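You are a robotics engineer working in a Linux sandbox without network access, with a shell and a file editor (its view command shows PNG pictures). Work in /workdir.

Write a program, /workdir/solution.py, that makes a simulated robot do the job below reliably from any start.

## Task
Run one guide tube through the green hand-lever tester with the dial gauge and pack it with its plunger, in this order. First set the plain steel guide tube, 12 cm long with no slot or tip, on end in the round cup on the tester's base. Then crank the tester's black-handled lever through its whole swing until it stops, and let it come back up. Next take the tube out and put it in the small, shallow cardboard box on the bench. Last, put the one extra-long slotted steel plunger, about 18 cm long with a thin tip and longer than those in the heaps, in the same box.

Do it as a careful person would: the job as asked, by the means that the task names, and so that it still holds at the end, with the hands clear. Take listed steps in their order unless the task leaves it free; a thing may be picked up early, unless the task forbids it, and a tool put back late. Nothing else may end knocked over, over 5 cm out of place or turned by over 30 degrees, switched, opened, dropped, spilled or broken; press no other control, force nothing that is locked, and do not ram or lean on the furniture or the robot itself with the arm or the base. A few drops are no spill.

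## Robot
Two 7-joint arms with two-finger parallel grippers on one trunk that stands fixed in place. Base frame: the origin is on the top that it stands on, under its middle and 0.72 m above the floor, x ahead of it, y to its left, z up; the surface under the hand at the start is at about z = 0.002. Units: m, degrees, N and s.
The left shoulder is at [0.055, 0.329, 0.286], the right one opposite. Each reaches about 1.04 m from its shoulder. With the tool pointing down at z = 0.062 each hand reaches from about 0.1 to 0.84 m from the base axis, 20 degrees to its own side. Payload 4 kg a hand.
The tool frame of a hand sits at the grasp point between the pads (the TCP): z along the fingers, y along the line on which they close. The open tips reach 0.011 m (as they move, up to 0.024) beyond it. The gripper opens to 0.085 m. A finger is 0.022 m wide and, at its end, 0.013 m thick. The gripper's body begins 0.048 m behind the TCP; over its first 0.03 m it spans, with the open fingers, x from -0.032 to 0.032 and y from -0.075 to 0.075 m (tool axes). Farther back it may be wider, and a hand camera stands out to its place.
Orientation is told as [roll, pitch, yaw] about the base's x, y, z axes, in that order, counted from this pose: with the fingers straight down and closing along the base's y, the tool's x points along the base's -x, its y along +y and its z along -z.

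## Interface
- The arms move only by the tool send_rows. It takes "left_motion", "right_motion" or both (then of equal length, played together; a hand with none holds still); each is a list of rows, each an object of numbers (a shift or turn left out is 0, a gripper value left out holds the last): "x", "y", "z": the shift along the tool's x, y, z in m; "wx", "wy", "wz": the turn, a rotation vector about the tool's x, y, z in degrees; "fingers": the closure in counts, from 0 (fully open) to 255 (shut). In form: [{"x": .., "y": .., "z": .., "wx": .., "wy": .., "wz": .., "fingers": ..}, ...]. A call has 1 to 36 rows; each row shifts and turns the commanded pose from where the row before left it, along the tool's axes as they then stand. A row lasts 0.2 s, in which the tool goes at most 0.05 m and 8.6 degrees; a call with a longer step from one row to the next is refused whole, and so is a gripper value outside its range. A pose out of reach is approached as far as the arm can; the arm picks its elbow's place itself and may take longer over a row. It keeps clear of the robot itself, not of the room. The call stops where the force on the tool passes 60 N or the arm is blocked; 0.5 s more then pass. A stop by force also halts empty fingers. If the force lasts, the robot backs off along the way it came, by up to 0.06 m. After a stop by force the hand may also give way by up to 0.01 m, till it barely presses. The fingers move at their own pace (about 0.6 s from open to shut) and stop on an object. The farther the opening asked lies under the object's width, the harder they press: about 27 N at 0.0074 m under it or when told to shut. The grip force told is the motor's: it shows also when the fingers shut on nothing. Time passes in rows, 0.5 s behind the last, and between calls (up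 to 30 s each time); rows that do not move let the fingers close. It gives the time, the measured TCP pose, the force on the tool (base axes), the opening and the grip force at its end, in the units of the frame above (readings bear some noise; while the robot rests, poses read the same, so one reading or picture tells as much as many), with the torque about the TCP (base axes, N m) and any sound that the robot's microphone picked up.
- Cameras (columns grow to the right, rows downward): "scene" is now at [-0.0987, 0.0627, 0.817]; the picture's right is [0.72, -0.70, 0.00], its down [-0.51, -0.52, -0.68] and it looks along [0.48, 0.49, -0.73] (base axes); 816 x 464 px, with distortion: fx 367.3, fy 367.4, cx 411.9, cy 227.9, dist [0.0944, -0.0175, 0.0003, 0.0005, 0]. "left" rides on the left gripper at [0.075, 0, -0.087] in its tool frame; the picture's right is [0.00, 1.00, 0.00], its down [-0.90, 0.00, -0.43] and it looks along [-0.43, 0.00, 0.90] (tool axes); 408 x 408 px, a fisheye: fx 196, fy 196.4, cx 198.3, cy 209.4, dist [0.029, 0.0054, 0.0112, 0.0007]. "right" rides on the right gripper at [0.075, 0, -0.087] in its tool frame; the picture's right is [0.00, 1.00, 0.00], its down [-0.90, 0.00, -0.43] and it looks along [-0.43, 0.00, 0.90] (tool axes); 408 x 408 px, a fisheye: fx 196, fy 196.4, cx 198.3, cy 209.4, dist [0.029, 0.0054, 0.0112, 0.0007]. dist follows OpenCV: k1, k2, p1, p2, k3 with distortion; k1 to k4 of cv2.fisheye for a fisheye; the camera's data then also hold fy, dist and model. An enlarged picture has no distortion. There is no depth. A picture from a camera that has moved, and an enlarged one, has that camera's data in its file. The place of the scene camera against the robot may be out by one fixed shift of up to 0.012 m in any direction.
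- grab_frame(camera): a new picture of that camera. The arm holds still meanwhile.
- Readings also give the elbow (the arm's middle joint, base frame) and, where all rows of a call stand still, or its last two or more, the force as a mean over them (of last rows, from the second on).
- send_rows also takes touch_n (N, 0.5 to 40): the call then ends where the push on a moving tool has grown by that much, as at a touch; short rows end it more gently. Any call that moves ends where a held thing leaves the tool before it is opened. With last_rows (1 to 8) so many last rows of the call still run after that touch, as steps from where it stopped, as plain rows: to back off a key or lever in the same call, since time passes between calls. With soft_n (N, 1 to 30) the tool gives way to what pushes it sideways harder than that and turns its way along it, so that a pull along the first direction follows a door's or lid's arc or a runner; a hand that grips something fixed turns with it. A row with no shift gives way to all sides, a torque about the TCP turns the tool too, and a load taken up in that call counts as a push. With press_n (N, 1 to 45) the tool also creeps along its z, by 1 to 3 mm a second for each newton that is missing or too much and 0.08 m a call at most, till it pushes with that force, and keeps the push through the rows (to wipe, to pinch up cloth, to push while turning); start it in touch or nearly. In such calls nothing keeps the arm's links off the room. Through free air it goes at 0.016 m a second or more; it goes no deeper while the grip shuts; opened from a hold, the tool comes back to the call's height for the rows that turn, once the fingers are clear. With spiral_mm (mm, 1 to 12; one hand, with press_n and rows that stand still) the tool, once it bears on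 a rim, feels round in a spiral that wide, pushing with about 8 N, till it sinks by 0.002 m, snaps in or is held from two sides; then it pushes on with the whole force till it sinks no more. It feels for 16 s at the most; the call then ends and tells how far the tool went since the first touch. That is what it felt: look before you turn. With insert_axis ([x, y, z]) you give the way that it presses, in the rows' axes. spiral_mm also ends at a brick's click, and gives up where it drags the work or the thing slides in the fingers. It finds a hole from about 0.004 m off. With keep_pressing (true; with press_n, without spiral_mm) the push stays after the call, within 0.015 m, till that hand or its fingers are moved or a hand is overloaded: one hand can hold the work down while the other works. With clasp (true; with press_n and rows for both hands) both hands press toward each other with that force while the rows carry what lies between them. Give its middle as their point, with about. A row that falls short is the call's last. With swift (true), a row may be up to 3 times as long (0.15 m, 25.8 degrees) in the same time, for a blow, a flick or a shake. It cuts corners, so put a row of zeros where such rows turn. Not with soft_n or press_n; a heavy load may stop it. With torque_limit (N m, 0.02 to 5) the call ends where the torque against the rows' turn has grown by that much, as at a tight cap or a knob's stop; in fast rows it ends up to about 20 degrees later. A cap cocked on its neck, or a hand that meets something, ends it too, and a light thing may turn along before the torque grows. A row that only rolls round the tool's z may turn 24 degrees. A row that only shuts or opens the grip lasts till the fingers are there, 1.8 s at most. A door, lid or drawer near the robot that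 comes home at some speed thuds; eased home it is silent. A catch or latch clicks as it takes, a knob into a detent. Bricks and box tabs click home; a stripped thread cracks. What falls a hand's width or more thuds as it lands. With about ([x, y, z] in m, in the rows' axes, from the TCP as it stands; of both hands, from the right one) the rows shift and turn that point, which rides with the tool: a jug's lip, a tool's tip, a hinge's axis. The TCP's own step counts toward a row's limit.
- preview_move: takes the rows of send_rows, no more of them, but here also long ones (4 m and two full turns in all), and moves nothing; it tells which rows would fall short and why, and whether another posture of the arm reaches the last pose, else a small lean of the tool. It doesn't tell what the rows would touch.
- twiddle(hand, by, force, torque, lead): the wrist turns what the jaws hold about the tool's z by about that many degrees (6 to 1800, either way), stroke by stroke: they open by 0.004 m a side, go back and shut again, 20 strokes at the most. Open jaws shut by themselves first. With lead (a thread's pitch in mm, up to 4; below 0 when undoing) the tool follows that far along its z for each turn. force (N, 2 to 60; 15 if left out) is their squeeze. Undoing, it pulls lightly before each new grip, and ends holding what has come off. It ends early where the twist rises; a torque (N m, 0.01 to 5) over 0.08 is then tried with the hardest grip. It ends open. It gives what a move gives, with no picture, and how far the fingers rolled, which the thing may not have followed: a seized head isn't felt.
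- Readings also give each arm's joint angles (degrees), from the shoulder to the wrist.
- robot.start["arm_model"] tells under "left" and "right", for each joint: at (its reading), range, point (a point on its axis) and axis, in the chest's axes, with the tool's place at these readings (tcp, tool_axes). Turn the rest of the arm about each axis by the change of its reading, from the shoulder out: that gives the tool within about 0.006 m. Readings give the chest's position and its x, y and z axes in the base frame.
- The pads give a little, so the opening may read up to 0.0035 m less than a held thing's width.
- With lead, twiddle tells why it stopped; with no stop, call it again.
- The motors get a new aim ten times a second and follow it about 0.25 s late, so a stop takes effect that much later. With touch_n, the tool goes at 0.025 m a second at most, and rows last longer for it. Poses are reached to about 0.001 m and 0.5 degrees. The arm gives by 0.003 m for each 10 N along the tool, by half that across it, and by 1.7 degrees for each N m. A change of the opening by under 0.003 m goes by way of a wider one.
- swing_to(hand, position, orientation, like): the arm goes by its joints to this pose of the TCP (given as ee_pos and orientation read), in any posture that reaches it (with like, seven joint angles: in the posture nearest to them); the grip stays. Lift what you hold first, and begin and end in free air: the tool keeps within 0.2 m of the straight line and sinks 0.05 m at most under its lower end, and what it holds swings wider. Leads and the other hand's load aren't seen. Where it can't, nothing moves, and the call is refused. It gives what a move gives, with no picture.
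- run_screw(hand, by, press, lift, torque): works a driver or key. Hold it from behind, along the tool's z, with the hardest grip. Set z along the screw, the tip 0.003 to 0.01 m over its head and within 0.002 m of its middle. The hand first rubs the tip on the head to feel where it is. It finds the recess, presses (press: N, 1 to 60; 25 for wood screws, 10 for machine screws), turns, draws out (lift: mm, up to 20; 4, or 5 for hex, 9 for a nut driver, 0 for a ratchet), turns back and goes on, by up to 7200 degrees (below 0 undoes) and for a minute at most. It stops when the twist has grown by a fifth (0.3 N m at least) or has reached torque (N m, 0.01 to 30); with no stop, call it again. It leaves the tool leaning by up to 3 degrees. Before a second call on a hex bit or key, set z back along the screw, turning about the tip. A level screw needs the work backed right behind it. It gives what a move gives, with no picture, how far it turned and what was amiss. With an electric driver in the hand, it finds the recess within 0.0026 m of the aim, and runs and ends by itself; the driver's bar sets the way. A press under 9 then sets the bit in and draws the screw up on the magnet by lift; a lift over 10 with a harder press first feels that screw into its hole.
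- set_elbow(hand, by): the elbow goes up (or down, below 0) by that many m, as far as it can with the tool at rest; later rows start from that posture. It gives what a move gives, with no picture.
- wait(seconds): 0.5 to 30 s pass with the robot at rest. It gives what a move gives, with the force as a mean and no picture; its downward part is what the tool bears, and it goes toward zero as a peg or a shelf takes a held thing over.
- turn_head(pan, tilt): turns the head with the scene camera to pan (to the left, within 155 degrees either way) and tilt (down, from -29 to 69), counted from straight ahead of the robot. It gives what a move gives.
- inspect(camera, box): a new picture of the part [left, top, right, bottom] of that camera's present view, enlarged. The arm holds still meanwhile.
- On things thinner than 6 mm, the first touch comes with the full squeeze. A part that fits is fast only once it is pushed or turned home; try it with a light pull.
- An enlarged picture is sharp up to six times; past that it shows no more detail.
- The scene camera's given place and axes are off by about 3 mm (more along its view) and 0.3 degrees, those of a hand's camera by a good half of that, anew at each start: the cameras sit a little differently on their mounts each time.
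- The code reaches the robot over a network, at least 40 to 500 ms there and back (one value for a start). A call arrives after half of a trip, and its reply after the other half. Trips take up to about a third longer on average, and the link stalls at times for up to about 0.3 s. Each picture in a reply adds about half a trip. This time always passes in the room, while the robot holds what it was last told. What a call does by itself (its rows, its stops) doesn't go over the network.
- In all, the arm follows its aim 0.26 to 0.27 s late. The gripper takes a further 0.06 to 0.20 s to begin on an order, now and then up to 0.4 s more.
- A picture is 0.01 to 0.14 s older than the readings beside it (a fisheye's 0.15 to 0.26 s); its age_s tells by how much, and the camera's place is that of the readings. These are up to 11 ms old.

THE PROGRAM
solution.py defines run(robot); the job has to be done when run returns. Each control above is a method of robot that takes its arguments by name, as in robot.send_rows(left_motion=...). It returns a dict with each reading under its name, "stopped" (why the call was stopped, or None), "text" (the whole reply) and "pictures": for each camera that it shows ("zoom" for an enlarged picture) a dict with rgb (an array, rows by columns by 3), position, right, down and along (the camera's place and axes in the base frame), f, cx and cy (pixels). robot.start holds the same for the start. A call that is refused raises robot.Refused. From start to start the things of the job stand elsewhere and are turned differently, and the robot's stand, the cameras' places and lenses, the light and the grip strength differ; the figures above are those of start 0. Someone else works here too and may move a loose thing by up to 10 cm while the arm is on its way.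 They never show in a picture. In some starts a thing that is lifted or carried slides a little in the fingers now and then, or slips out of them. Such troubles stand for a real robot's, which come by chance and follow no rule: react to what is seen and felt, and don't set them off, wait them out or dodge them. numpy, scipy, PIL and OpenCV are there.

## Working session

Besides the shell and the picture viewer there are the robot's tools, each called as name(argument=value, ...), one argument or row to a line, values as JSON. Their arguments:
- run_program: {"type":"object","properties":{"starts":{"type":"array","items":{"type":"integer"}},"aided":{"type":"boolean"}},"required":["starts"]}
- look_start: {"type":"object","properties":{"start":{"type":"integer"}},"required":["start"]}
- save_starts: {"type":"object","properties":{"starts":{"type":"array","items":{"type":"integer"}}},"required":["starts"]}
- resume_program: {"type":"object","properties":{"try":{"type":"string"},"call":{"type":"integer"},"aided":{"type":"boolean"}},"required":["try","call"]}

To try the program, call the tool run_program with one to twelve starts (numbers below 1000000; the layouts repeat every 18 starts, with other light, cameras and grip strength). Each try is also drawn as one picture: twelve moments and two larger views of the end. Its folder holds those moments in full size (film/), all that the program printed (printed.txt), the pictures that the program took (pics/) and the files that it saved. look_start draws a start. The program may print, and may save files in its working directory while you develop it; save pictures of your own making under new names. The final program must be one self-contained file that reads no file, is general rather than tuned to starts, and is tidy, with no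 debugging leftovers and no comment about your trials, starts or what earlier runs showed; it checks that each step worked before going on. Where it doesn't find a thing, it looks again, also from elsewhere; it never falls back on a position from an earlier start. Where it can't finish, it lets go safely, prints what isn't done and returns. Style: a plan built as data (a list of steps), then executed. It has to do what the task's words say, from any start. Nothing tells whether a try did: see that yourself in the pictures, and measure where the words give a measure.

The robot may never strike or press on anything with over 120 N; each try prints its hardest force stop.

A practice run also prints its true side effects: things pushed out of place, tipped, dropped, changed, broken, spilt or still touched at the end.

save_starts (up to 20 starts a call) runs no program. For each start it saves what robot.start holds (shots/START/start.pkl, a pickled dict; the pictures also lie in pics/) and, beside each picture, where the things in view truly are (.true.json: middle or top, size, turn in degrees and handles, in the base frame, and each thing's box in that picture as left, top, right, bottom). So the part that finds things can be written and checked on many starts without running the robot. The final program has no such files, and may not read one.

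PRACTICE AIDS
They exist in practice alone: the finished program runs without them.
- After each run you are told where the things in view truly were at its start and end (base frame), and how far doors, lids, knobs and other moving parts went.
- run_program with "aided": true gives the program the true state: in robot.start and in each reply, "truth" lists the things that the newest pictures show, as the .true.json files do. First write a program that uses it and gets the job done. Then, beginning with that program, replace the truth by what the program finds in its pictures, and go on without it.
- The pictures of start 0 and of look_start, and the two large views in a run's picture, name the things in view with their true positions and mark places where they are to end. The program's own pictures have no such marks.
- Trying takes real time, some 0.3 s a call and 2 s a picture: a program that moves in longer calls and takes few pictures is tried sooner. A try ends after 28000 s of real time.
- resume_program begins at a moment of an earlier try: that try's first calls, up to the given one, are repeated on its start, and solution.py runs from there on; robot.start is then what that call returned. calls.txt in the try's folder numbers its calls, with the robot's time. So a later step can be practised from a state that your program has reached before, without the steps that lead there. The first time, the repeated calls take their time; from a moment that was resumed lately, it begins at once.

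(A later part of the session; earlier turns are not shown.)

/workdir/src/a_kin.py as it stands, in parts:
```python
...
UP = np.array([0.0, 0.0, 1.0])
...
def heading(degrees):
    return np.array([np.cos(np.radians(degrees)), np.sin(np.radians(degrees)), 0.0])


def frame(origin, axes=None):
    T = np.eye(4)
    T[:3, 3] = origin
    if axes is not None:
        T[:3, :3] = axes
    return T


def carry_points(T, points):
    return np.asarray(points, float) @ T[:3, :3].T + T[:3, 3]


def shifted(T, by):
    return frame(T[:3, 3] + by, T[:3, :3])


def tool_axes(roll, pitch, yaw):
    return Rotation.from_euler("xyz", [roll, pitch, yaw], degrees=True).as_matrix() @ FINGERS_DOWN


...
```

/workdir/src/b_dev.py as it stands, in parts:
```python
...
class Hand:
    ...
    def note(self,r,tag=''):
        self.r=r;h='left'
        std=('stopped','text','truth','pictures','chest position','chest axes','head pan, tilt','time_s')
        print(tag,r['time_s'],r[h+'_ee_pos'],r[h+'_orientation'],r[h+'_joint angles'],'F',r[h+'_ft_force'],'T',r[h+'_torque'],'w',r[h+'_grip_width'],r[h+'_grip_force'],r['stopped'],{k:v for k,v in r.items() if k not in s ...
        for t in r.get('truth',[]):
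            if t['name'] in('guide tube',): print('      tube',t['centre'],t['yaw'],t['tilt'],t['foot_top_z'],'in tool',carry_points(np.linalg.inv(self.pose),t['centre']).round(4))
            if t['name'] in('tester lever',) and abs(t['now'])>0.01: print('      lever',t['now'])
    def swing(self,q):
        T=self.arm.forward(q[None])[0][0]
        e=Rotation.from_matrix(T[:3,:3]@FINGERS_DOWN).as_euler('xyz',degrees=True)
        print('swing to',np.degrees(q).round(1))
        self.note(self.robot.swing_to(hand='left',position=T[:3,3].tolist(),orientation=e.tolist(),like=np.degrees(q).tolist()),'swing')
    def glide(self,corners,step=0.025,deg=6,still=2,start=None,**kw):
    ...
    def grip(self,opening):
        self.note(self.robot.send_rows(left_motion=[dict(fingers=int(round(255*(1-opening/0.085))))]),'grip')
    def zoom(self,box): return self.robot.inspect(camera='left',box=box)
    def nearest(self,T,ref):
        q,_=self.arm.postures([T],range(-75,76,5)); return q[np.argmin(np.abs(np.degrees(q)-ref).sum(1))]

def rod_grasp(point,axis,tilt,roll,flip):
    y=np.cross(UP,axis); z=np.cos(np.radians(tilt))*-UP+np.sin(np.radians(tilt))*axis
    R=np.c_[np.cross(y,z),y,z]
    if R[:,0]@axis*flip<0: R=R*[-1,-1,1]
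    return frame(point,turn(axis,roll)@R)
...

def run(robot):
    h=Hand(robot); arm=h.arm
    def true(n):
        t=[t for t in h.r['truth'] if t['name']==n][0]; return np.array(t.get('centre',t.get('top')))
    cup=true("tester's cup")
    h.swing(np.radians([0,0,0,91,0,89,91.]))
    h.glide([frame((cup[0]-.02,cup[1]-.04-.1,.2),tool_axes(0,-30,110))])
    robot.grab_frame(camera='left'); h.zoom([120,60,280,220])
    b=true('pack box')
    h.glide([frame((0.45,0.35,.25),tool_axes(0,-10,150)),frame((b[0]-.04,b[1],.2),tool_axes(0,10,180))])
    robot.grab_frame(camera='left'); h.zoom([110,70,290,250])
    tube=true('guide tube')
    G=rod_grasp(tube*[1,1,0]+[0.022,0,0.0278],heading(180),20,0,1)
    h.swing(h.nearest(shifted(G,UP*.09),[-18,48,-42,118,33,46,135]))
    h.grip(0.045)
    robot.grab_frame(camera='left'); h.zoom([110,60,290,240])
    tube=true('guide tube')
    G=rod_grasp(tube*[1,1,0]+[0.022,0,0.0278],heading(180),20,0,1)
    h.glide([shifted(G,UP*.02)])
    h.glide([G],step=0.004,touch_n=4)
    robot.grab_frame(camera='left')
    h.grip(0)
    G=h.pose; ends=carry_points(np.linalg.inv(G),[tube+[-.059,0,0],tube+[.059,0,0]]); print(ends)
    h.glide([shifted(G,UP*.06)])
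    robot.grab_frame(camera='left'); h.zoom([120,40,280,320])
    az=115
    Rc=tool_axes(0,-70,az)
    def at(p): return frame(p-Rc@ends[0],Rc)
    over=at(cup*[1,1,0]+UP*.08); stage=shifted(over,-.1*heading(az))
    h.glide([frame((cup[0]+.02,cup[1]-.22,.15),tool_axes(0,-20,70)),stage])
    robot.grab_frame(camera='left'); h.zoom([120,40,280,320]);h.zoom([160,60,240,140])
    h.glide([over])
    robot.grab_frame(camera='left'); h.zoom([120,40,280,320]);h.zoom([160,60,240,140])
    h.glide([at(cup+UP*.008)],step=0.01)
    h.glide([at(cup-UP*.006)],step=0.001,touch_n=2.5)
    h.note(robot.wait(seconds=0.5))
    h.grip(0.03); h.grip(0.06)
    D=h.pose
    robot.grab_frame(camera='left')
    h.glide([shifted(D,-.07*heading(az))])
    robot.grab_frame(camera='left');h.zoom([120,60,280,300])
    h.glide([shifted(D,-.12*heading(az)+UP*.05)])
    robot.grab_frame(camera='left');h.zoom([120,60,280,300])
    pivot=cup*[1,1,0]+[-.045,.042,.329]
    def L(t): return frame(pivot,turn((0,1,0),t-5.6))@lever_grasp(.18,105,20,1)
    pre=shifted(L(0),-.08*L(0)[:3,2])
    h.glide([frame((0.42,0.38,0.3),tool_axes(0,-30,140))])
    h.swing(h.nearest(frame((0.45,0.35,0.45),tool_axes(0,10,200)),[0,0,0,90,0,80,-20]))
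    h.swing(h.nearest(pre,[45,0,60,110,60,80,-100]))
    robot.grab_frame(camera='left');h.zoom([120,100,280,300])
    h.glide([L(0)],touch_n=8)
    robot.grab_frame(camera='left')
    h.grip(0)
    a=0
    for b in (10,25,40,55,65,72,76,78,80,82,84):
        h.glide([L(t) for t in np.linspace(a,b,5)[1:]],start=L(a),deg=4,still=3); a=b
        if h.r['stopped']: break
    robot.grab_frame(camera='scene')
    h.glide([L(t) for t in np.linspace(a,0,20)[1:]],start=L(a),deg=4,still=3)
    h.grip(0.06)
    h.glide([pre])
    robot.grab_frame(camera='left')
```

View /workdir/pics/m.png

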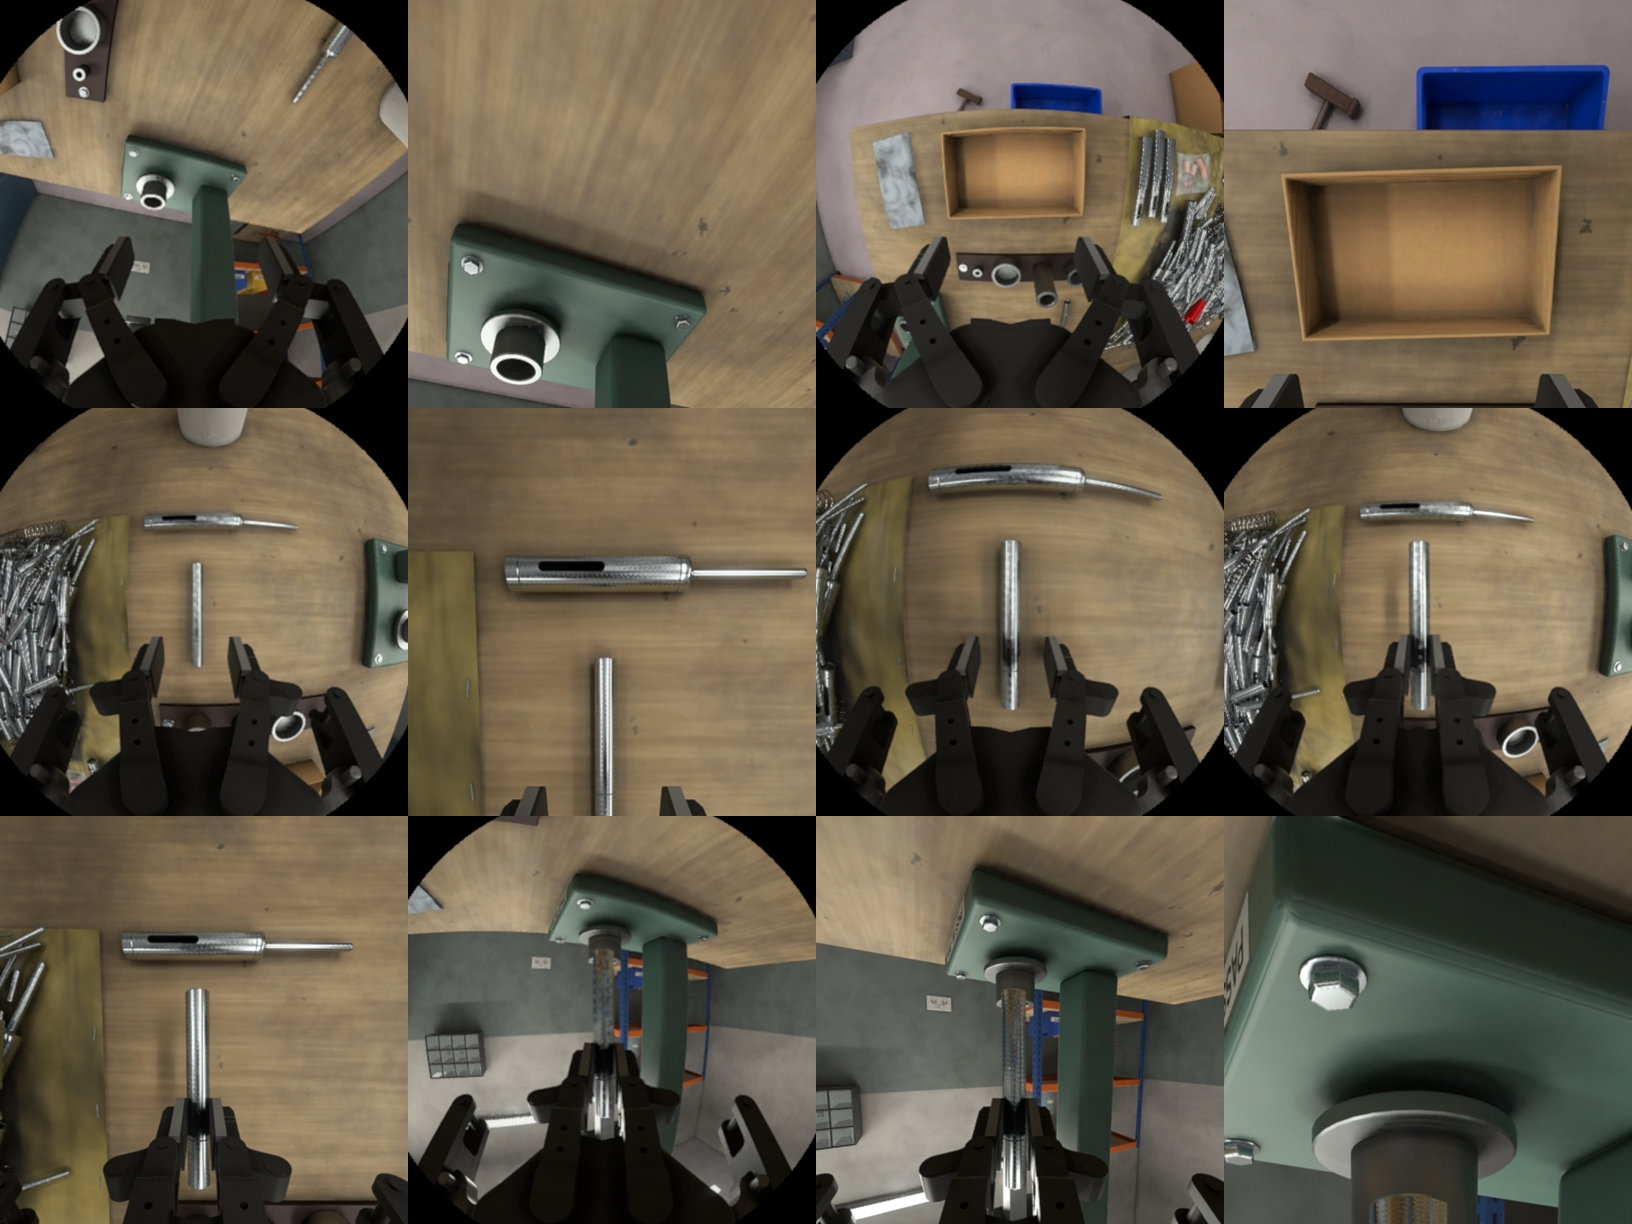

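View /workdir/pics/m2.png

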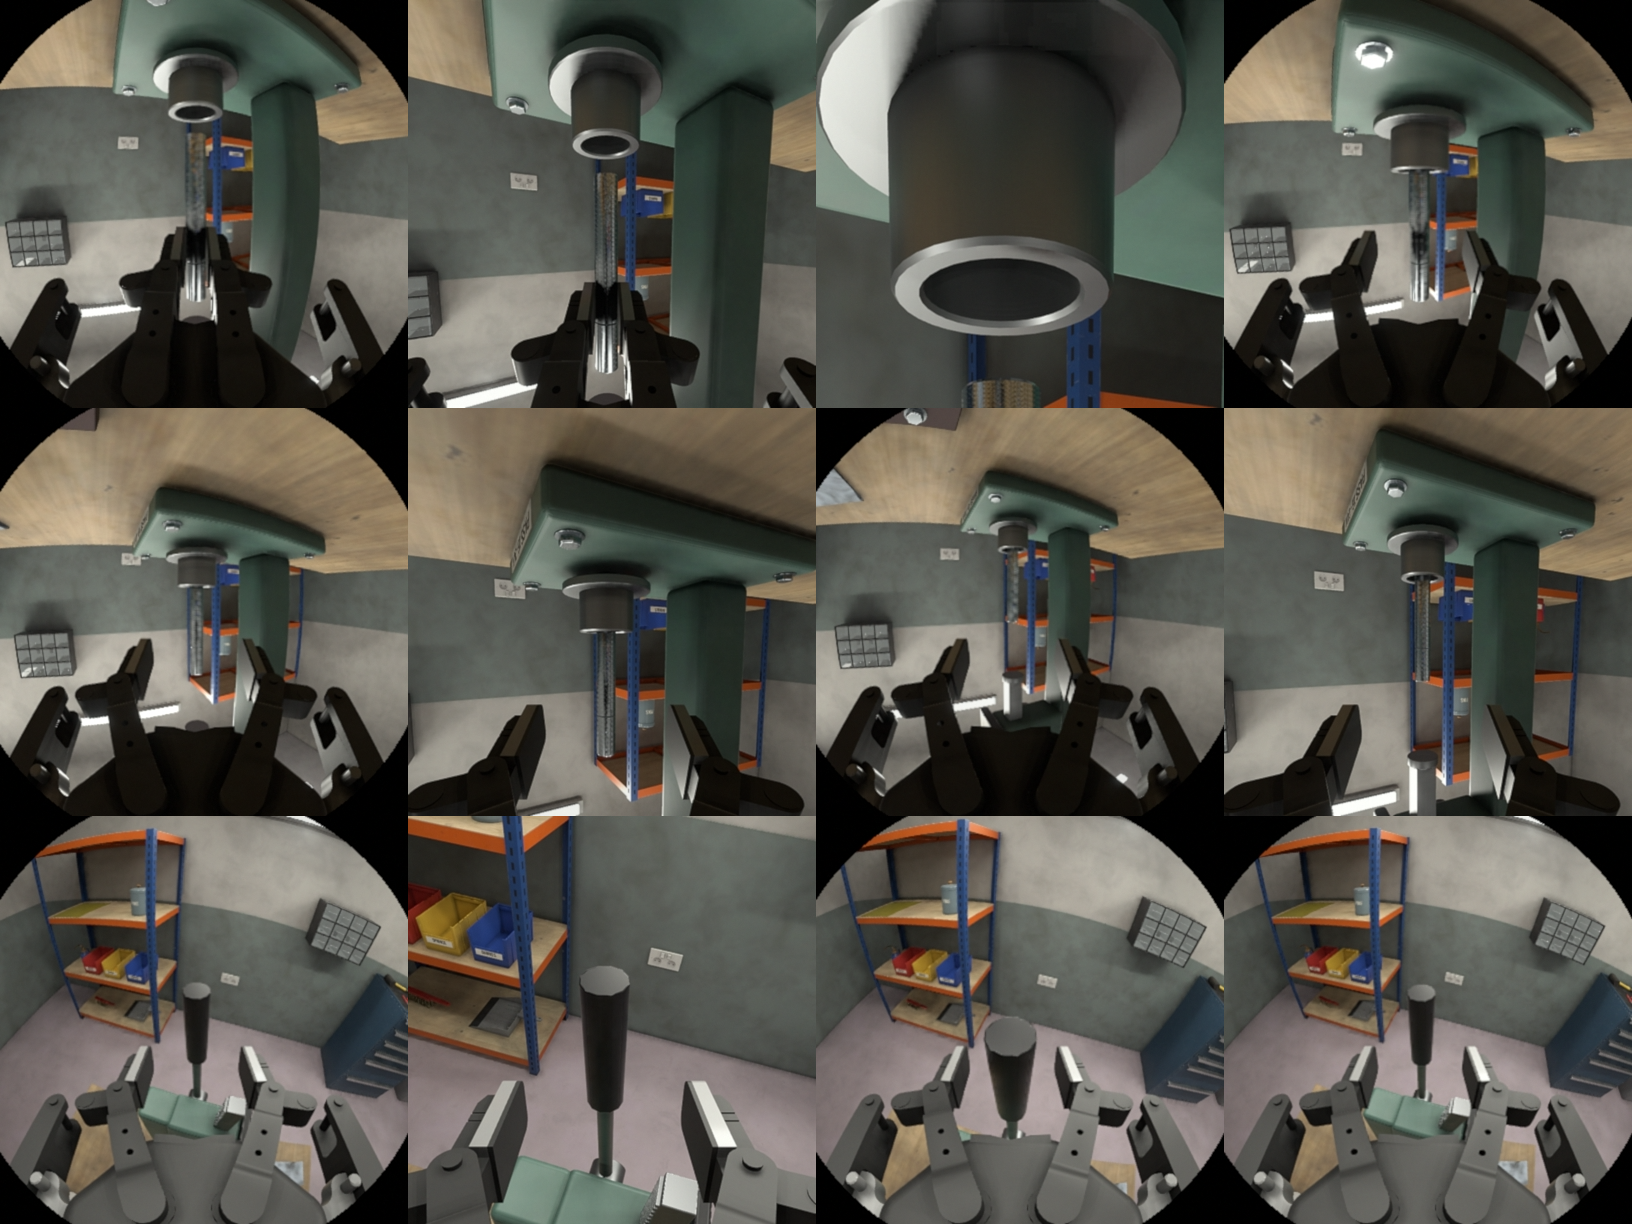

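```bash
cd /workdir; python3 - <<'E'
s=open('src/b_dev.py').read()
i=s.index('def run(robot):')
s=s[:i]
s=s.replace("""            if t['name'] in('guide tube',): print('      tube',t['centre'],t['yaw'],t['tilt'],t['foot_top_z'],'in tool',carry_points(np.linalg.inv(self.pose),t['centre']).round(4))
""","""            if t['name'] in('guide tube','long plunger','pack box'):
                c=t.get('centre',t.get('top')); key=(c,t['yaw'],t.get('tilt'))
                if LAST.get(t['name'])!=key: print('      ',t['name'],key,'in tool',carry_points(np.linalg.inv(self.pose),c).round(4))
                LAST[t['name']]=key
""")
s=s.replace("print(tag,r['time_s'],r[h+'_ee_pos'],r[h+'_orientation'],r[h+'_joint angles'],'F',r[h+'_ft_force'],'T',r[h+'_torque'],","print(tag,r['time_s'],r[h+'_ee_pos'],r[h+'_orientation'],").replace("        print('swing to',np.degrees(q).round(1))\n","")
s+='''
LAST={}
def run(robot):
    h=Hand(robot); arm=h.arm
    def true(n):
        t=[t for t in h.r['truth'] if t['name']==n][0]; return np.array(t.get('centre',t.get('top')))
    h.note(h.r)
    cup=true("tester's cup")
    h.swing(np.radians([0,0,0,91,0,89,91.]))
    robot.grab_frame(camera='left')
    tube=true('guide tube')
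    G=rod_grasp(tube*[1,1,0]+[0.022,0,0.0278],heading(180),20,0,1)
    h.swing(h.nearest(shifted(G,UP*.09),[-18,48,-42,118,33,46,135]))
    h.grip(0.045)
    robot.grab_frame(camera='left')
    tube=true('guide tube')
    G=rod_grasp(tube*[1,1,0]+[0.022,0,0.0278],heading(180),20,0,1)
    h.glide([shifted(G,UP*.02)])
    h.glide([G],step=0.004,touch_n=4)
    robot.grab_frame(camera='left')
    h.grip(0)
    if h.r['left_grip_width']<0.008: return
    G=h.pose; ends=carry_points(np.linalg.inv(G),[tube+[-.059,0,0],tube+[.059,0,0]])
    def seen():
        robot.grab_frame(camera='left'); h.zoom([120,80,280,320])
        return h.r['left_grip_width']>0.008
    h.glide([shifted(G,UP*.06)])
    if not seen(): return
    az=115
    Rc=tool_axes(0,-70,az)
    def at(p): return frame(p-Rc@ends[0],Rc)
    over=at(cup*[1,1,0]+UP*.08); stage=shifted(over,-.1*heading(az))
    h.glide([frame((cup[0]+.02,cup[1]-.22,.15),tool_axes(0,-20,70))])
    if not seen(): return
    h.glide([stage])
    if not seen(): return
    h.glide([over])
    if not seen(): return
    h.glide([at(cup+UP*.012)],step=0.01,touch_n=4)
    h.glide([at(cup-UP*.006)],step=0.001,touch_n=2.5)
    h.grip(0.03); h.grip(0.06)
    D=h.pose
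    h.glide([shifted(D,-.1*heading(az)+UP*.06)])
    robot.grab_frame(camera='left'); h.zoom([130,80,270,240])
    h.glide([shifted(D,-.05*heading(az)),D])
    h.grip(0)
    h.glide([over])
    h.glide([stage])
    if not seen(): return
    h.glide([frame((cup[0]+.1,cup[1]-.17,.2),tool_axes(0,-20,150))])
    if not seen(): return
    b=true('pack box')
    h.glide([frame((b[0],b[1],.13),tool_axes(0,20,180))])
    if not seen(): return
    b=true('pack box')
    h.glide([frame((b[0]-.02,b[1],.06),tool_axes(0,20,180))])
    if not seen(): return
    h.glide([frame((b[0]-.02,b[1],.03),tool_axes(0,20,180))],step=0.003,touch_n=3)
    h.grip(0.03)
    h.glide([frame((b[0]-.02,b[1],.2),tool_axes(0,10,180))])
    robot.grab_frame(camera='left')
    h.swing(np.radians([0,0,0,91,0,89,91.]))
    p=true('long plunger')
    G=rod_grasp(p*[1,1,0]+[0,-.05,0.029],heading(90),40,0,1)
    h.swing(h.nearest(shifted(G,-G[:3,2]*.09),[30,60,-45,130,45,60,140]))
    robot.grab_frame(camera='left')
    p=true('long plunger')
    G=rod_grasp(p*[1,1,0]+[0,-.05,0.029],heading(90),40,0,1)
    h.grip(0.04)
    h.glide([shifted(G,-G[:3,2]*.02)])
    h.glide([G],step=0.004,touch_n=4)
    h.grip(0)
    h.glide([shifted(G,-G[:3,2]*.06)])
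    if not seen(): return
    h.glide([shifted(G,[.12,0,.08])])
    if not seen(): return
    h.glide([shifted(G,[.25,0.05,.14])])
    if not seen(): return
'''
open('src/b_dev2.py','w').write(s)
E
cat src/a_kin.py src/b_dev2.py > solution.py
```

```text
(no output)
```

run_program(
  starts=[0,2,3,4,5,6,7,8,9,10,11,12],
  aided=true,
)

```text
start 0: the program ran to its end; ended at 93 s after 63 calls; force stops 0; side effects: long plunger is still touched; tester lever was not taken as far as it goes; picture: runs/006_start0/film.png
truly, at the start (base frame, m): guide tube middle [0.291, 0.21, 0.007], turned 90.0 degrees; tester's cup top [0.31, 0.535, 0.039], turned 90.0 degrees; pack box top [0.559, 0.35, 0.004], turned -112.0 degrees; long plunger middle [0.18, 0.243, 0.01], turned -90.0 degrees; tester ram middle [0.31, 0.535, 0.334], slid to -0.0 (shut 0.0, open 0.06); slotted plunger middle [0.341, -0.333, 0.029], turned -85.0 degrees; slotted plunger middle [0.289, -0.295, 0.023], turned 93.0 degrees; slotted plunger middle [0.428, -0.245, 0.028], turned 156.0 degrees; slotted plunger middle [0.393, -0.258, 0.022], turned 70.0 degrees; slotted plunger middle [0.338, -0.322, 0.014], turned -3.0 degrees; small striker middle [0.404, -0.375, 0.025], turned -49.0 degrees; slotted plunger middle [0.355, -0.264, 0.017], turned 59.0 degrees; slotted plunger middle [0.431, -0.169, 0.038], turned 73.0 degrees; slotted plunger middle [0.333, -0.341, 0.011], turned -98.0 degrees; slotted plunger middle [0.438, -0.289, 0.011], turned 11.0 degrees; small striker middle [0.406, -0.391, 0.008], turned -119.0 degrees
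truly, at the end (base frame, m): guide tube middle [0.56, 0.352, 0.011], turned -89.0 degrees; tester's cup top [0.31, 0.535, 0.039], turned 90.0 degrees; tester lever middle [0.253, 0.577, 0.445], turned to -0.0 degrees (shut 0.0, open 80.0); pack box top [0.56, 0.35, 0.004], turned -112.0 degrees; long plunger middle [0.417, 0.289, 0.144], turned -99.0 degrees; small packing box middle [0.56, 0.35, 0.025], turned -112.0 degrees; punch plunger middle [0.554, 0.103, 0.014], slid to -0.0 (shut 0.0, open 0.018); punch plunger middle [0.569, 0.071, 0.014], slid to -0.0 (shut 0.0, open 0.018); slotted plunger middle [0.405, 0.008, 0.011], turned 73.0 degrees; slotted plunger middle [0.41, -0.003, 0.026], turned 80.0 degrees; slotted plunger middle [0.262, 0.046, 0.013], turned 81.0 degrees; punch plunger middle [0.559, 0.04, 0.014], slid to -0.0 (shut 0.0, open 0.018); spring punch middle [0.628, 0.101, 0.014], turned 89.0 degrees; slotted plunger middle [0.376, -0.007, 0.011], turned 83.0 degrees; spring punch middle [0.643, 0.073, 0.014], turned 91.0 degrees; small striker middle [0.223, 0.036, 0.008], turned -121.0 degrees
truly, parts that move: tester ram slides from 0 (shut) to 60 (open) mm: -0 at the start, -0 to -0 on the way, -0 at the end; punch plunger slides from 0 (shut) to 18 (open) mm: -0 at the start, -0 to -0 on the way, -0 at the end; tester platen slides from 0 (shut) to 6 (open) mm: -0 at the start, -0 to 0.2 on the way, -0 at the end; tester lever turns from 0 (shut) to 80 (open) degrees: -0 at the start, -0 to -0 on the way, -0 at the end
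35 0.0004 0.0288]
glide 58.6 [0.409, 0.367, 0.2001] [0.2, -20.1, 149.9] w 0.0142 26.5 None {}
       guide tube ([0.411, 0.365, 0.168], -57.0, 130) in tool [0.0136 0.0006 0.0292]
glide 62.0 [0.5582, 0.3471, 0.1327] [-0.2, 20.1, 179.5] w 0.0142 27.2 None {}
       guide tube ([0.581, 0.347, 0.11], -92.0, 90) in tool [0.0136 0.     0.0292]
glide 64.4 [0.5403, 0.3516, 0.0576] [0.2, 20.4, -179.9] w 0.0142 26.7 None {}
       guide tube ([0.563, 0.351, 0.041], -124.0, 74) in tool [0.0155 0.0006 0.0235]
glide 66.7 [0.5397, 0.3507, 0.0443] [0.1, 19.9, -179.8] w 0.0142 26.7 stopped in row 8 (left hand): the force on the tool changed by as much as was asked; the commanded pose now lies on the row's line, as far along as the tool got {'stopped in row 8 (left hand)': "the force on the tool changed by as much as was asked; the commanded pose now lies on the row's line, as far along as the tool got"}
       guide tube ([0.561, 0.351, 0.028], -126.0, 73) in tool [ 0.0145 -0.0003  0.0226]
       pack box ([0.56, 0.35, 0.004], -112.0, None) in tool [0.0054 0.0007 0.0448]
grip 67.7 [0.5396, 0.3507, 0.0442] [0.1, 19.9, -179.8] w 0.0306 0.1 None {}
       guide tube ([0.56, 0.352, 0.011], -89.0, 90) in tool [ 0.0079 -0.0013  0.0382]
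glide 70.5 [0.5365, 0.3506, 0.2005] [-0.1, 10.1, -179.8] w 0.0306 0.1 None {}
swing 75.8 [0.3744, 0.3287, 0.3917] [0.1, -0.2, 89.0] w 0.0306 0.1 None {}
swing 79.3 [0.1799, 0.135, 0.0979] [0.1, 40.3, -89.9] w 0.0306 0.0 None {}
grip 80.4 [0.1799, 0.1348, 0.0979] [-0.1, 40.0, -90.0] w 0.0402 0.0 None {}
glide 82.3 [0.1784, 0.1803, 0.0448] [-0.1, 40.0, -90.0] w 0.0402 0.0 None {}
glide 84.9 [0.1816, 0.1938, 0.028] [-0.1, 40.0, -90.0] w 0.0402 0.0 None {}
grip 85.9 [0.1816, 0.1938, 0.0281] [-0.1, 40.0, -90.0] w 0.0203 26.4 None {}
       long plunger ([0.182, 0.243, 0.01], -180.0, 90) in tool [0.0261 0.0005 0.0455]
glide 87.9 [0.1807, 0.1537, 0.0744] [0.3, 40.1, -90.2] w 0.0203 26.8 None {}
       long plunger ([0.181, 0.203, 0.057], 176.0, 90) in tool [ 0.0265 -0.0001  0.0451]
glide 90.7 [0.2991, 0.1932, 0.1092] [0.1, 40.0, -89.7] w 0.0203 27.0 None {}
       long plunger ([0.299, 0.242, 0.089], -98.0, 92) in tool [0.0244 0.0001 0.0468]
glide 93.0 [0.4171, 0.2401, 0.1644] [0.1, 40.0, -89.7] w 0.0203 26.0 None {'left hand out of reach, approached as far as the arm can': 'row 8 (row 8: joint 6, 7 at its end (1 is at the shoulder); short by 0.01 m and 0.0 degrees)'}
       long plunger ([0.417, 0.289, 0.144], -98.0, 92) in tool [0.0243 0.0001 0.0471]

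start 2: the program ran to its end; ended at 96 s after 63 calls; force stops 0; side effects: long plunger is still touched; tester lever was not taken as far as it goes; picture: runs/006_start2/film.png
truly, at the start (base frame, m): guide tube middle [0.291, 0.31, 0.007], turned 90.0 degrees; tester's cup top [0.31, 0.635, 0.039], turned 90.0 degrees; tester lever middle [0.253, 0.677, 0.445], turned to -0.0 degrees (shut 0.0, open 80.0); pack box top [0.572, 0.452, 0.004], turned -163.0 degrees; long plunger middle [0.18, 0.343, 0.01], turned -90.0 degrees; tester ram middle [0.31, 0.635, 0.334], slid to -0.0 (shut 0.0, open 0.06); small striker middle [0.469, -0.372, 0.042], turned -109.0 degrees; small striker middle [0.404, -0.275, 0.025], turned -49.0 degrees; slotted plunger middle [0.359, -0.445, 0.04], turned 60.0 degrees; slotted plunger middle [0.341, -0.233, 0.029], turned -85.0 degrees; slotted plunger middle [0.343, -0.326, 0.019], turned 73.0 degrees; slotted plunger middle [0.331, -0.373, 0.011], turned -55.0 degrees; wide chrome muzzle middle [0.359, -0.512, 0.053], turned 156.0 degrees; small striker middle [0.406, -0.291, 0.008], turned -119.0 degrees; thin tube middle [0.351, -0.281, 0.008], turned 72.0 degrees; slotted plunger middle [0.455, -0.454, 0.027], turned -155.0 degrees
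truly, at the end (base frame, m): guide tube middle [0.574, 0.454, 0.011], turned -90.0 degrees; tester's cup top [0.31, 0.635, 0.039], turned 90.0 degrees; tester lever middle [0.253, 0.677, 0.445], turned to -0.0 degrees (shut 0.0, open 80.0); pack box top [0.572, 0.453, 0.004], turned -163.0 degrees; long plunger middle [0.406, 0.384, 0.137], turned 121.0 degrees; punch plunger middle [0.554, 0.203, 0.014], slid to -0.0 (shut 0.0, open 0.018); small packing box middle [0.572, 0.453, 0.025], turned -163.0 degrees; slotted plunger middle [0.405, 0.108, 0.011], turned 73.0 degrees; slotted plunger middle [0.41, 0.097, 0.026], turned 80.0 degrees; punch plunger middle [0.569, 0.171, 0.014], slid to -0.0 (shut 0.0, open 0.018); slotted plunger middle [0.262, 0.146, 0.013], turned 81.0 degrees; slotted plunger middle [0.376, 0.093, 0.011], turned 83.0 degrees; punch plunger middle [0.559, 0.14, 0.014], slid to -0.0 (shut 0.0, open 0.018); spring punch middle [0.628, 0.201, 0.014], turned 89.0 degrees; small striker middle [0.223, 0.136, 0.008], turned -121.0 degrees; punch plunger middle [0.449, 0.06, 0.014], slid to -0.0 (shut 0.0, open 0.018)
truly, parts that move: tester lever turns from 0 (shut) to 80 (open) degrees: -0 at the start, -0 to -0 on the way, -0 at the end; tester ram slides from 0 (shut) to 60 (open) mm: -0 at the start, -0 to -0 on the way, -0 at the end; punch plunger slides from 0 (shut) to 18 (open) mm: -0 at the start, -0 to -0 on the way, -0 at the end; tester platen slides from 0 (shut) to 6 (open) mm: -0 at the start, -0 to 0.2 on the way, -0 at the end
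0265]
glide 59.7 [0.4101, 0.4656, 0.2006] [0.1, -19.9, 150.1] w 0.0142 23.8 None {}
       guide tube ([0.413, 0.464, 0.17], -75.0, 130) in tool [ 0.0135 -0.0001  0.0276]
glide 63.2 [0.5724, 0.4517, 0.1299] [0.0, 20.4, 179.8] w 0.0142 24.0 None {}
       guide tube ([0.595, 0.452, 0.109], -90.0, 90) in tool [ 0.0139 -0.0004  0.0275]
glide 65.5 [0.5512, 0.4517, 0.0603] [0.1, 19.6, -179.8] w 0.0142 23.6 None {}
       guide tube ([0.573, 0.452, 0.04], -89.0, 91) in tool [ 0.0137 -0.0003  0.0264]
glide 69.0 [0.5523, 0.4517, 0.0316] [0.0, 20.3, -179.8] w 0.0142 23.7 stopped in row 14 (left hand): the force on the tool changed by as much as was asked; the commanded pose now lies on the row's line, as far along as the tool got {'stopped in row 14 (left hand)': "the force on the tool changed by as much as was asked; the commanded pose now lies on the row's line, as far along as the tool got"}
       guide tube ([0.575, 0.452, 0.011], -90.0, 90) in tool [ 0.0141 -0.0002  0.0272]
grip 70.2 [0.5523, 0.4516, 0.0315] [0.0, 20.3, -179.8] w 0.0298 0.0 None {}
       guide tube ([0.574, 0.454, 0.011], -90.0, 90) in tool [ 0.0132 -0.0023  0.0268]
       pack box ([0.572, 0.453, 0.004], -163.0, None) in tool [ 0.0089 -0.0013  0.0326]
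glide 73.1 [0.5525, 0.4525, 0.201] [0.1, 10.1, 179.9] w 0.0298 0.0 None {}
swing 78.2 [0.3741, 0.3282, 0.392] [-0.3, 0.0, 89.1] w 0.0298 0.1 None {}
swing 81.9 [0.1798, 0.2358, 0.0981] [-0.1, 40.0, -90.0] w 0.0298 0.1 None {}
grip 83.0 [0.1798, 0.2357, 0.098] [-0.1, 40.0, -90.1] w 0.0399 0.0 None {}
glide 85.0 [0.1795, 0.28, 0.0445] [-0.1, 40.0, -90.1] w 0.0399 0.1 None {}
glide 87.7 [0.1807, 0.2922, 0.0292] [-0.1, 40.0, -90.1] w 0.0399 0.1 None {}
grip 88.9 [0.1807, 0.2922, 0.0293] [0.0, 40.0, -90.1] w 0.0204 24.1 None {}
       long plunger ([0.181, 0.343, 0.01], -180.0, 90) in tool [0.0265 0.0002 0.0474]
glide 91.0 [0.18, 0.2546, 0.073] [-0.1, 39.9, -90.1] w 0.0204 24.2 None {}
       long plunger ([0.18, 0.305, 0.054], -170.0, 90) in tool [ 0.0265 -0.      0.0469]
glide 93.9 [0.2991, 0.2936, 0.1122] [0.2, 40.2, -89.9] w 0.0204 23.7 None {}
       long plunger ([0.299, 0.344, 0.093], 117.0, 90) in tool [ 0.0261 -0.0002  0.0472]
glide 96.2 [0.4061, 0.3341, 0.1564] [0.3, 40.1, -89.6] w 0.0204 24.0 None {'left hand out of reach, approached as far as the arm can': 'row 7 (row 7: joint 6, 7 at its end (1 is at the shoulder); short by 0.007 m and 0.0 degrees)'}
       long plunger ([0.406, 0.385, 0.137], 119.0, 90) in tool [0.0264 0.     0.0476]

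start 3: the program ran to its end; ended at 53 s after 37 calls; force stops 0; side effects: tester lever was not taken as far as it goes; picture: runs/006_start3/film.png
truly, at the start (base frame, m): guide tube middle [0.291, 0.26, 0.007], turned 90.0 degrees; tester's cup top [0.31, 0.585, 0.039], turned 90.0 degrees; tester lever middle [0.253, 0.627, 0.445], turned to -0.0 degrees (shut 0.0, open 80.0); pack box top [0.611, 0.28, 0.004], turned -17.0 degrees; long plunger middle [0.18, 0.293, 0.01], turned -90.0 degrees; tester ram middle [0.31, 0.585, 0.334], slid to -0.0 (shut 0.0, open 0.06); slotted plunger middle [0.341, -0.283, 0.029], turned -85.0 degrees; small striker middle [0.404, -0.325, 0.025], turned -49.0 degrees; slotted plunger middle [0.343, -0.376, 0.019], turned 73.0 degrees; small striker middle [0.469, -0.422, 0.042], turned -109.0 degrees; slotted plunger middle [0.289, -0.245, 0.023], turned 93.0 degrees; slotted plunger middle [0.338, -0.272, 0.014], turned -3.0 degrees; small striker middle [0.406, -0.341, 0.008], turned -119.0 degrees; thin tube middle [0.351, -0.331, 0.008], turned 72.0 degrees; slotted plunger middle [0.331, -0.423, 0.011], turned -55.0 degrees; slotted plunger middle [0.333, -0.291, 0.011], turned -98.0 degrees
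truly, at the end (base frame, m): guide tube middle [0.33, 0.443, 0.007], turned 30.0 degrees; tester's cup top [0.31, 0.585, 0.039], turned 90.0 degrees; tester lever middle [0.253, 0.627, 0.445], turned to -0.0 degrees (shut 0.0, open 80.0); pack box top [0.611, 0.28, 0.004], turned -17.0 degrees; long plunger middle [0.18, 0.293, 0.01], turned -90.0 degrees; tester ram middle [0.31, 0.585, 0.334], slid to -0.0 (shut 0.0, open 0.06); tester platen middle [0.31, 0.585, 0.041], slid to -0.0 (shut 0.0, open 0.006); oily rag middle [0.59, 0.568, 0.001]; small packing box middle [0.611, 0.28, 0.025], turned -17.0 degrees; punch plunger middle [0.554, 0.153, 0.014], slid to -0.0 (shut 0.0, open 0.018); slotted plunger middle [0.341, -0.283, 0.029], turned -85.0 degrees; small striker middle [0.404, -0.325, 0.025], turned -49.0 degrees; slotted plunger middle [0.343, -0.376, 0.019], turned 73.0 degrees; small striker middle [0.469, -0.422, 0.042], turned -109.0 degrees; slotted plunger middle [0.289, -0.245, 0.023], turned 93.0 degrees; slotted plunger middle [0.338, -0.272, 0.014], turned -3.0 degrees
truly, parts that move: tester lever turns from 0 (shut) to 80 (open) degrees: -0 at the start, -0 to -0 on the way, -0 at the end; tester ram slides from 0 (shut) to 60 (open) mm: -0 at the start, -0 to -0 on the way, -0 at the end; punch plunger slides from 0 (shut) to 18 (open) mm: -0 at the start, -0 to -0 on the way, -0 at the end; tester platen slides from 0 (shut) to 6 (open) mm: -0 at the start, -0 to 0.2 on the way, -0 at the end
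ide 23.1 [0.3293, 0.3636, 0.1501] [0.0, -19.8, 69.7] w 0.0138 42.3 None {}
       guide tube ([0.328, 0.361, 0.119], -118.0, 131) in tool [0.0133 0.0003 0.0283]
glide 27.4 [0.3614, 0.4752, 0.1617] [-0.1, -70.1, 115.2] w 0.0138 42.3 None {}
       guide tube ([0.352, 0.496, 0.139], -68.0, 178) in tool [ 0.0136 -0.0003  0.0292]
glide 29.9 [0.3158, 0.5651, 0.1623] [-0.7, -69.7, 115.8] w 0.0138 42.3 None {}
       guide tube ([0.307, 0.585, 0.14], -67.0, 178) in tool [ 0.0134 -0.0004  0.0281]
glide 32.7 [0.3191, 0.5655, 0.1326] [-0.1, -70.2, 115.2] w 0.0138 43.1 None {}
       guide tube ([0.31, 0.586, 0.11], -67.0, 177) in tool [ 0.0137 -0.0004  0.0288]
glide 36.4 [0.3192, 0.5644, 0.1205] [-0.2, -70.3, 115.3] w 0.0138 42.9 stopped in row 15 (left hand): the force on the tool changed by as much as was asked; the commanded pose now lies on the row's line, as far along as the tool got {'stopped in row 15 (left hand)': "the force on the tool changed by as much as was asked; the commanded pose now lies on the row's line, as far along as the tool got"}
       guide tube ([0.31, 0.585, 0.098], -67.0, 177) in tool [ 0.0136 -0.0004  0.0288]
grip 37.6 [0.3191, 0.5644, 0.1204] [-0.2, -70.3, 115.3] w 0.0298 0.0 None {}
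       guide tube ([0.308, 0.589, 0.098], -67.0, 178) in tool [ 0.012  -0.0004  0.033 ]
grip 38.6 [0.3192, 0.5644, 0.1204] [0.6, -70.2, 114.3] w 0.0599 0.0 None {}
       guide tube ([0.309, 0.587, 0.098], -67.0, 180) in tool [ 0.0127 -0.0003  0.0309]
glide 41.1 [0.3614, 0.4746, 0.1819] [0.7, -70.2, 114.2] w 0.0599 0.0 None {}
glide 44.1 [0.3194, 0.5632, 0.1204] [0.3, -69.9, 114.6] w 0.0598 0.0 None {}
grip 45.5 [0.3194, 0.5632, 0.1204] [0.3, -69.9, 114.6] w 0.0136 42.6 None {}
       guide tube ([0.308, 0.587, 0.098], -67.0, 180) in tool [0.012  0.0003 0.0325]
glide 47.4 [0.3182, 0.5642, 0.1608] [0.2, -69.9, 114.7] w 0.0136 42.7 None {}
       guide tube ([0.307, 0.588, 0.138], -67.0, 180) in tool [0.0124 0.0001 0.0325]
glide 49.6 [0.3591, 0.4764, 0.162] [0.6, -70.1, 114.7] w 0.0136 43.3 None {}
       guide tube ([0.348, 0.501, 0.14], -67.0, 180) in tool [ 0.0115 -0.0005  0.0329]
glide 52.7 [0.3974, 0.4299, 0.1908] [-4.0, -32.0, 143.4] w 0.0 34.4 stopped in row 11 (left hand): the held thing left the tool; the commanded pose is now the measured one {'heard': 'thud', 'stopped in row 11 (left hand)': 'the held thing left the tool; the commanded pose is now the measured one'}
       guide tube ([0.33, 0.443, 0.007], 30.0, 90) in tool [0.0449 0.0428 0.1862]

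start 4: the program ran to its end; ended at 107 s after 63 calls; force stops 0; side effects: long plunger is still touched; tester lever was not taken as far as it goes; picture: runs/006_start4/film.png
truly, at the start (base frame, m): guide tube middle [0.341, 0.21, 0.007], turned 90.0 degrees; tester's cup top [0.36, 0.535, 0.039], turned 90.0 degrees; tester lever middle [0.303, 0.577, 0.445], turned to -0.0 degrees (shut 0.0, open 80.0); pack box top [0.667, 0.327, 0.004], turned -61.0 degrees; long plunger middle [0.23, 0.243, 0.01], turned -90.0 degrees; tester ram middle [0.36, 0.535, 0.334], slid to -0.0 (shut 0.0, open 0.06); slotted plunger middle [0.391, -0.333, 0.029], turned -85.0 degrees; slotted plunger middle [0.339, -0.295, 0.023], turned 93.0 degrees; slotted plunger middle [0.291, -0.266, 0.024], turned 178.0 degrees; slotted plunger middle [0.443, -0.258, 0.022], turned 70.0 degrees; slotted plunger middle [0.388, -0.322, 0.014], turned -3.0 degrees; slotted plunger middle [0.383, -0.341, 0.011], turned -98.0 degrees; slotted plunger middle [0.357, -0.308, 0.011], turned 93.0 degrees; slotted plunger middle [0.393, -0.426, 0.019], turned 73.0 degrees; slotted plunger middle [0.405, -0.264, 0.017], turned 59.0 degrees; slotted plunger middle [0.342, -0.25, 0.027], turned 75.0 degrees
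truly, at the end (base frame, m): guide tube middle [0.671, 0.326, 0.011], turned -90.0 degrees; tester's cup top [0.36, 0.535, 0.039], turned 90.0 degrees; tester lever middle [0.303, 0.577, 0.445], turned to -0.0 degrees (shut 0.0, open 80.0); pack box top [0.669, 0.328, 0.004], turned -60.0 degrees; long plunger middle [0.424, 0.273, 0.128], turned -103.0 degrees; slotted plunger middle [0.312, 0.046, 0.013], turned 81.0 degrees; slotted plunger middle [0.455, 0.008, 0.011], turned 73.0 degrees; slotted plunger middle [0.46, -0.003, 0.026], turned 80.0 degrees; punch plunger middle [0.604, 0.103, 0.014], slid to -0.0 (shut 0.0, open 0.018); slotted plunger middle [0.426, -0.007, 0.011], turned 83.0 degrees; small striker middle [0.273, 0.036, 0.008], turned -121.0 degrees; punch plunger middle [0.619, 0.071, 0.014], slid to -0.0 (shut 0.0, open 0.018); punch plunger middle [0.609, 0.04, 0.014], slid to -0.0 (shut 0.0, open 0.018); slotted plunger middle [0.315, -0.024, 0.02], turned 82.0 degrees; slotted plunger middle [0.32, -0.008, 0.011], turned -97.0 degrees; small packing box middle [0.669, 0.328, 0.025], turned -60.0 degrees
truly, parts that move: tester lever turns from 0 (shut) to 80 (open) degrees: -0 at the start, -0 to -0 on the way, -0 at the end; tester ram slides from 0 (shut) to 60 (open) mm: -0 at the start, -0 to -0 on the way, -0 at the end; punch plunger slides from 0 (shut) to 18 (open) mm: -0 at the start, -0 to -0 on the way, -0 at the end; tester platen slides from 0 (shut) to 6 (open) mm: -0 at the start, -0 to 0.2 on the way, -0 at the end
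0.0004 0.0266]
glide 62.4 [0.4599, 0.3663, 0.2027] [-0.3, -19.9, 149.9] w 0.0143 28.6 None {}
       guide tube ([0.465, 0.364, 0.173], -56.0, 130) in tool [ 0.0153 -0.0004  0.026 ]
glide 66.8 [0.6667, 0.3254, 0.1294] [0.2, 20.1, -179.8] w 0.0143 28.1 None {}
       guide tube ([0.69, 0.325, 0.11], -91.0, 90) in tool [0.0152 0.0004 0.0262]
glide 69.9 [0.6463, 0.3267, 0.0612] [0.2, 20.0, -179.9] w 0.0143 29.0 None {}
       guide tube ([0.67, 0.327, 0.043], -124.0, 82) in tool [ 0.016  -0.0003  0.0252]
glide 74.3 [0.6475, 0.327, 0.0312] [-0.2, 19.7, -180.0] w 0.0137 29.3 stopped in row 14 (left hand): the force on the tool changed by as much as was asked; the commanded pose now lies on the row's line, as far along as the tool got {'stopped in row 14 (left hand)': "the force on the tool changed by as much as was asked; the commanded pose now lies on the row's line, as far along as the tool got"}
       guide tube ([0.671, 0.327, 0.011], -91.0, 90) in tool [0.0153 0.0001 0.0269]
       pack box ([0.669, 0.328, 0.004], -60.0, None) in tool [ 0.0111 -0.0009  0.0329]
grip 75.5 [0.6475, 0.327, 0.0312] [-0.2, 19.7, -180.0] w 0.0302 0.1 None {}
       guide tube ([0.671, 0.326, 0.011], -90.0, 90) in tool [0.0153 0.0011 0.0269]
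glide 78.5 [0.6463, 0.3277, 0.2004] [0.0, 10.4, -180.0] w 0.0302 0.0 None {}
swing 84.6 [0.3741, 0.3286, 0.3913] [-0.1, 0.1, 88.8] w 0.0302 0.1 None {}
swing 88.7 [0.2293, 0.135, 0.0978] [0.0, 40.3, -90.2] w 0.0302 0.0 None {}
grip 90.4 [0.2298, 0.135, 0.0982] [-0.3, 39.9, -90.3] w 0.04 0.0 None {}
glide 92.6 [0.2298, 0.1807, 0.0434] [0.1, 40.1, -89.9] w 0.04 0.1 None {}
glide 95.2 [0.2298, 0.193, 0.0287] [0.1, 40.2, -89.9] w 0.04 0.1 None {}
grip 96.6 [0.2298, 0.1929, 0.0287] [0.1, 40.2, -89.9] w 0.0202 28.8 None {}
       long plunger ([0.23, 0.242, 0.01], -177.0, 90) in tool [0.0254 0.0002 0.046 ]
glide 99.0 [0.2304, 0.1544, 0.0743] [0.1, 39.9, -90.0] w 0.0202 29.0 None {}
       long plunger ([0.231, 0.204, 0.056], -105.0, 90) in tool [0.0263 0.0005 0.0459]
glide 102.7 [0.3486, 0.1923, 0.1085] [0.1, 39.9, -89.9] w 0.0202 29.2 None {}
       long plunger ([0.348, 0.242, 0.09], -102.0, 90) in tool [ 0.0263 -0.0006  0.0461]
glide 105.6 [0.4244, 0.2234, 0.1463] [0.1, 40.0, -89.9] w 0.0202 28.9 None {'left hand out of reach, approached as far as the arm can': 'row 6 (row 6: joint 6, 7 at its end (1 is at the shoulder); short by 0.022 m and 0.0 degrees)'}
       long plunger ([0.424, 0.273, 0.128], -108.0, 90) in tool [ 0.0262 -0.0004  0.0459]

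start 5: the program ran to its end; ended at 103 s after 63 calls; force stops 0; side effects: long plunger is still touched; tester lever was not taken as far as it goes; picture: runs/006_start5/film.png
truly, at the start (base frame, m): guide tube middle [0.341, 0.26, 0.007], turned 90.0 degrees; tester's cup top [0.36, 0.585, 0.039], turned 90.0 degrees; tester lever middle [0.303, 0.627, 0.445], turned to -0.0 degrees (shut 0.0, open 80.0); pack box top [0.654, 0.314, 0.004], turned -9.0 degrees; long plunger middle [0.23, 0.293, 0.01], turned -90.0 degrees; tester ram middle [0.36, 0.585, 0.334], slid to -0.0 (shut 0.0, open 0.06); slotted plunger middle [0.391, -0.283, 0.029], turned -85.0 degrees; slotted plunger middle [0.393, -0.376, 0.019], turned 73.0 degrees; slotted plunger middle [0.339, -0.245, 0.023], turned 93.0 degrees; small striker middle [0.454, -0.325, 0.025], turned -49.0 degrees; slotted plunger middle [0.383, -0.291, 0.011], turned -98.0 degrees; slotted plunger middle [0.346, -0.324, 0.011], turned -19.0 degrees; thin tube middle [0.401, -0.331, 0.008], turned 72.0 degrees; slotted plunger middle [0.388, -0.272, 0.014], turned -3.0 degrees; slotted plunger middle [0.298, -0.353, 0.011], turned 135.0 degrees; slotted plunger middle [0.381, -0.423, 0.011], turned -55.0 degrees
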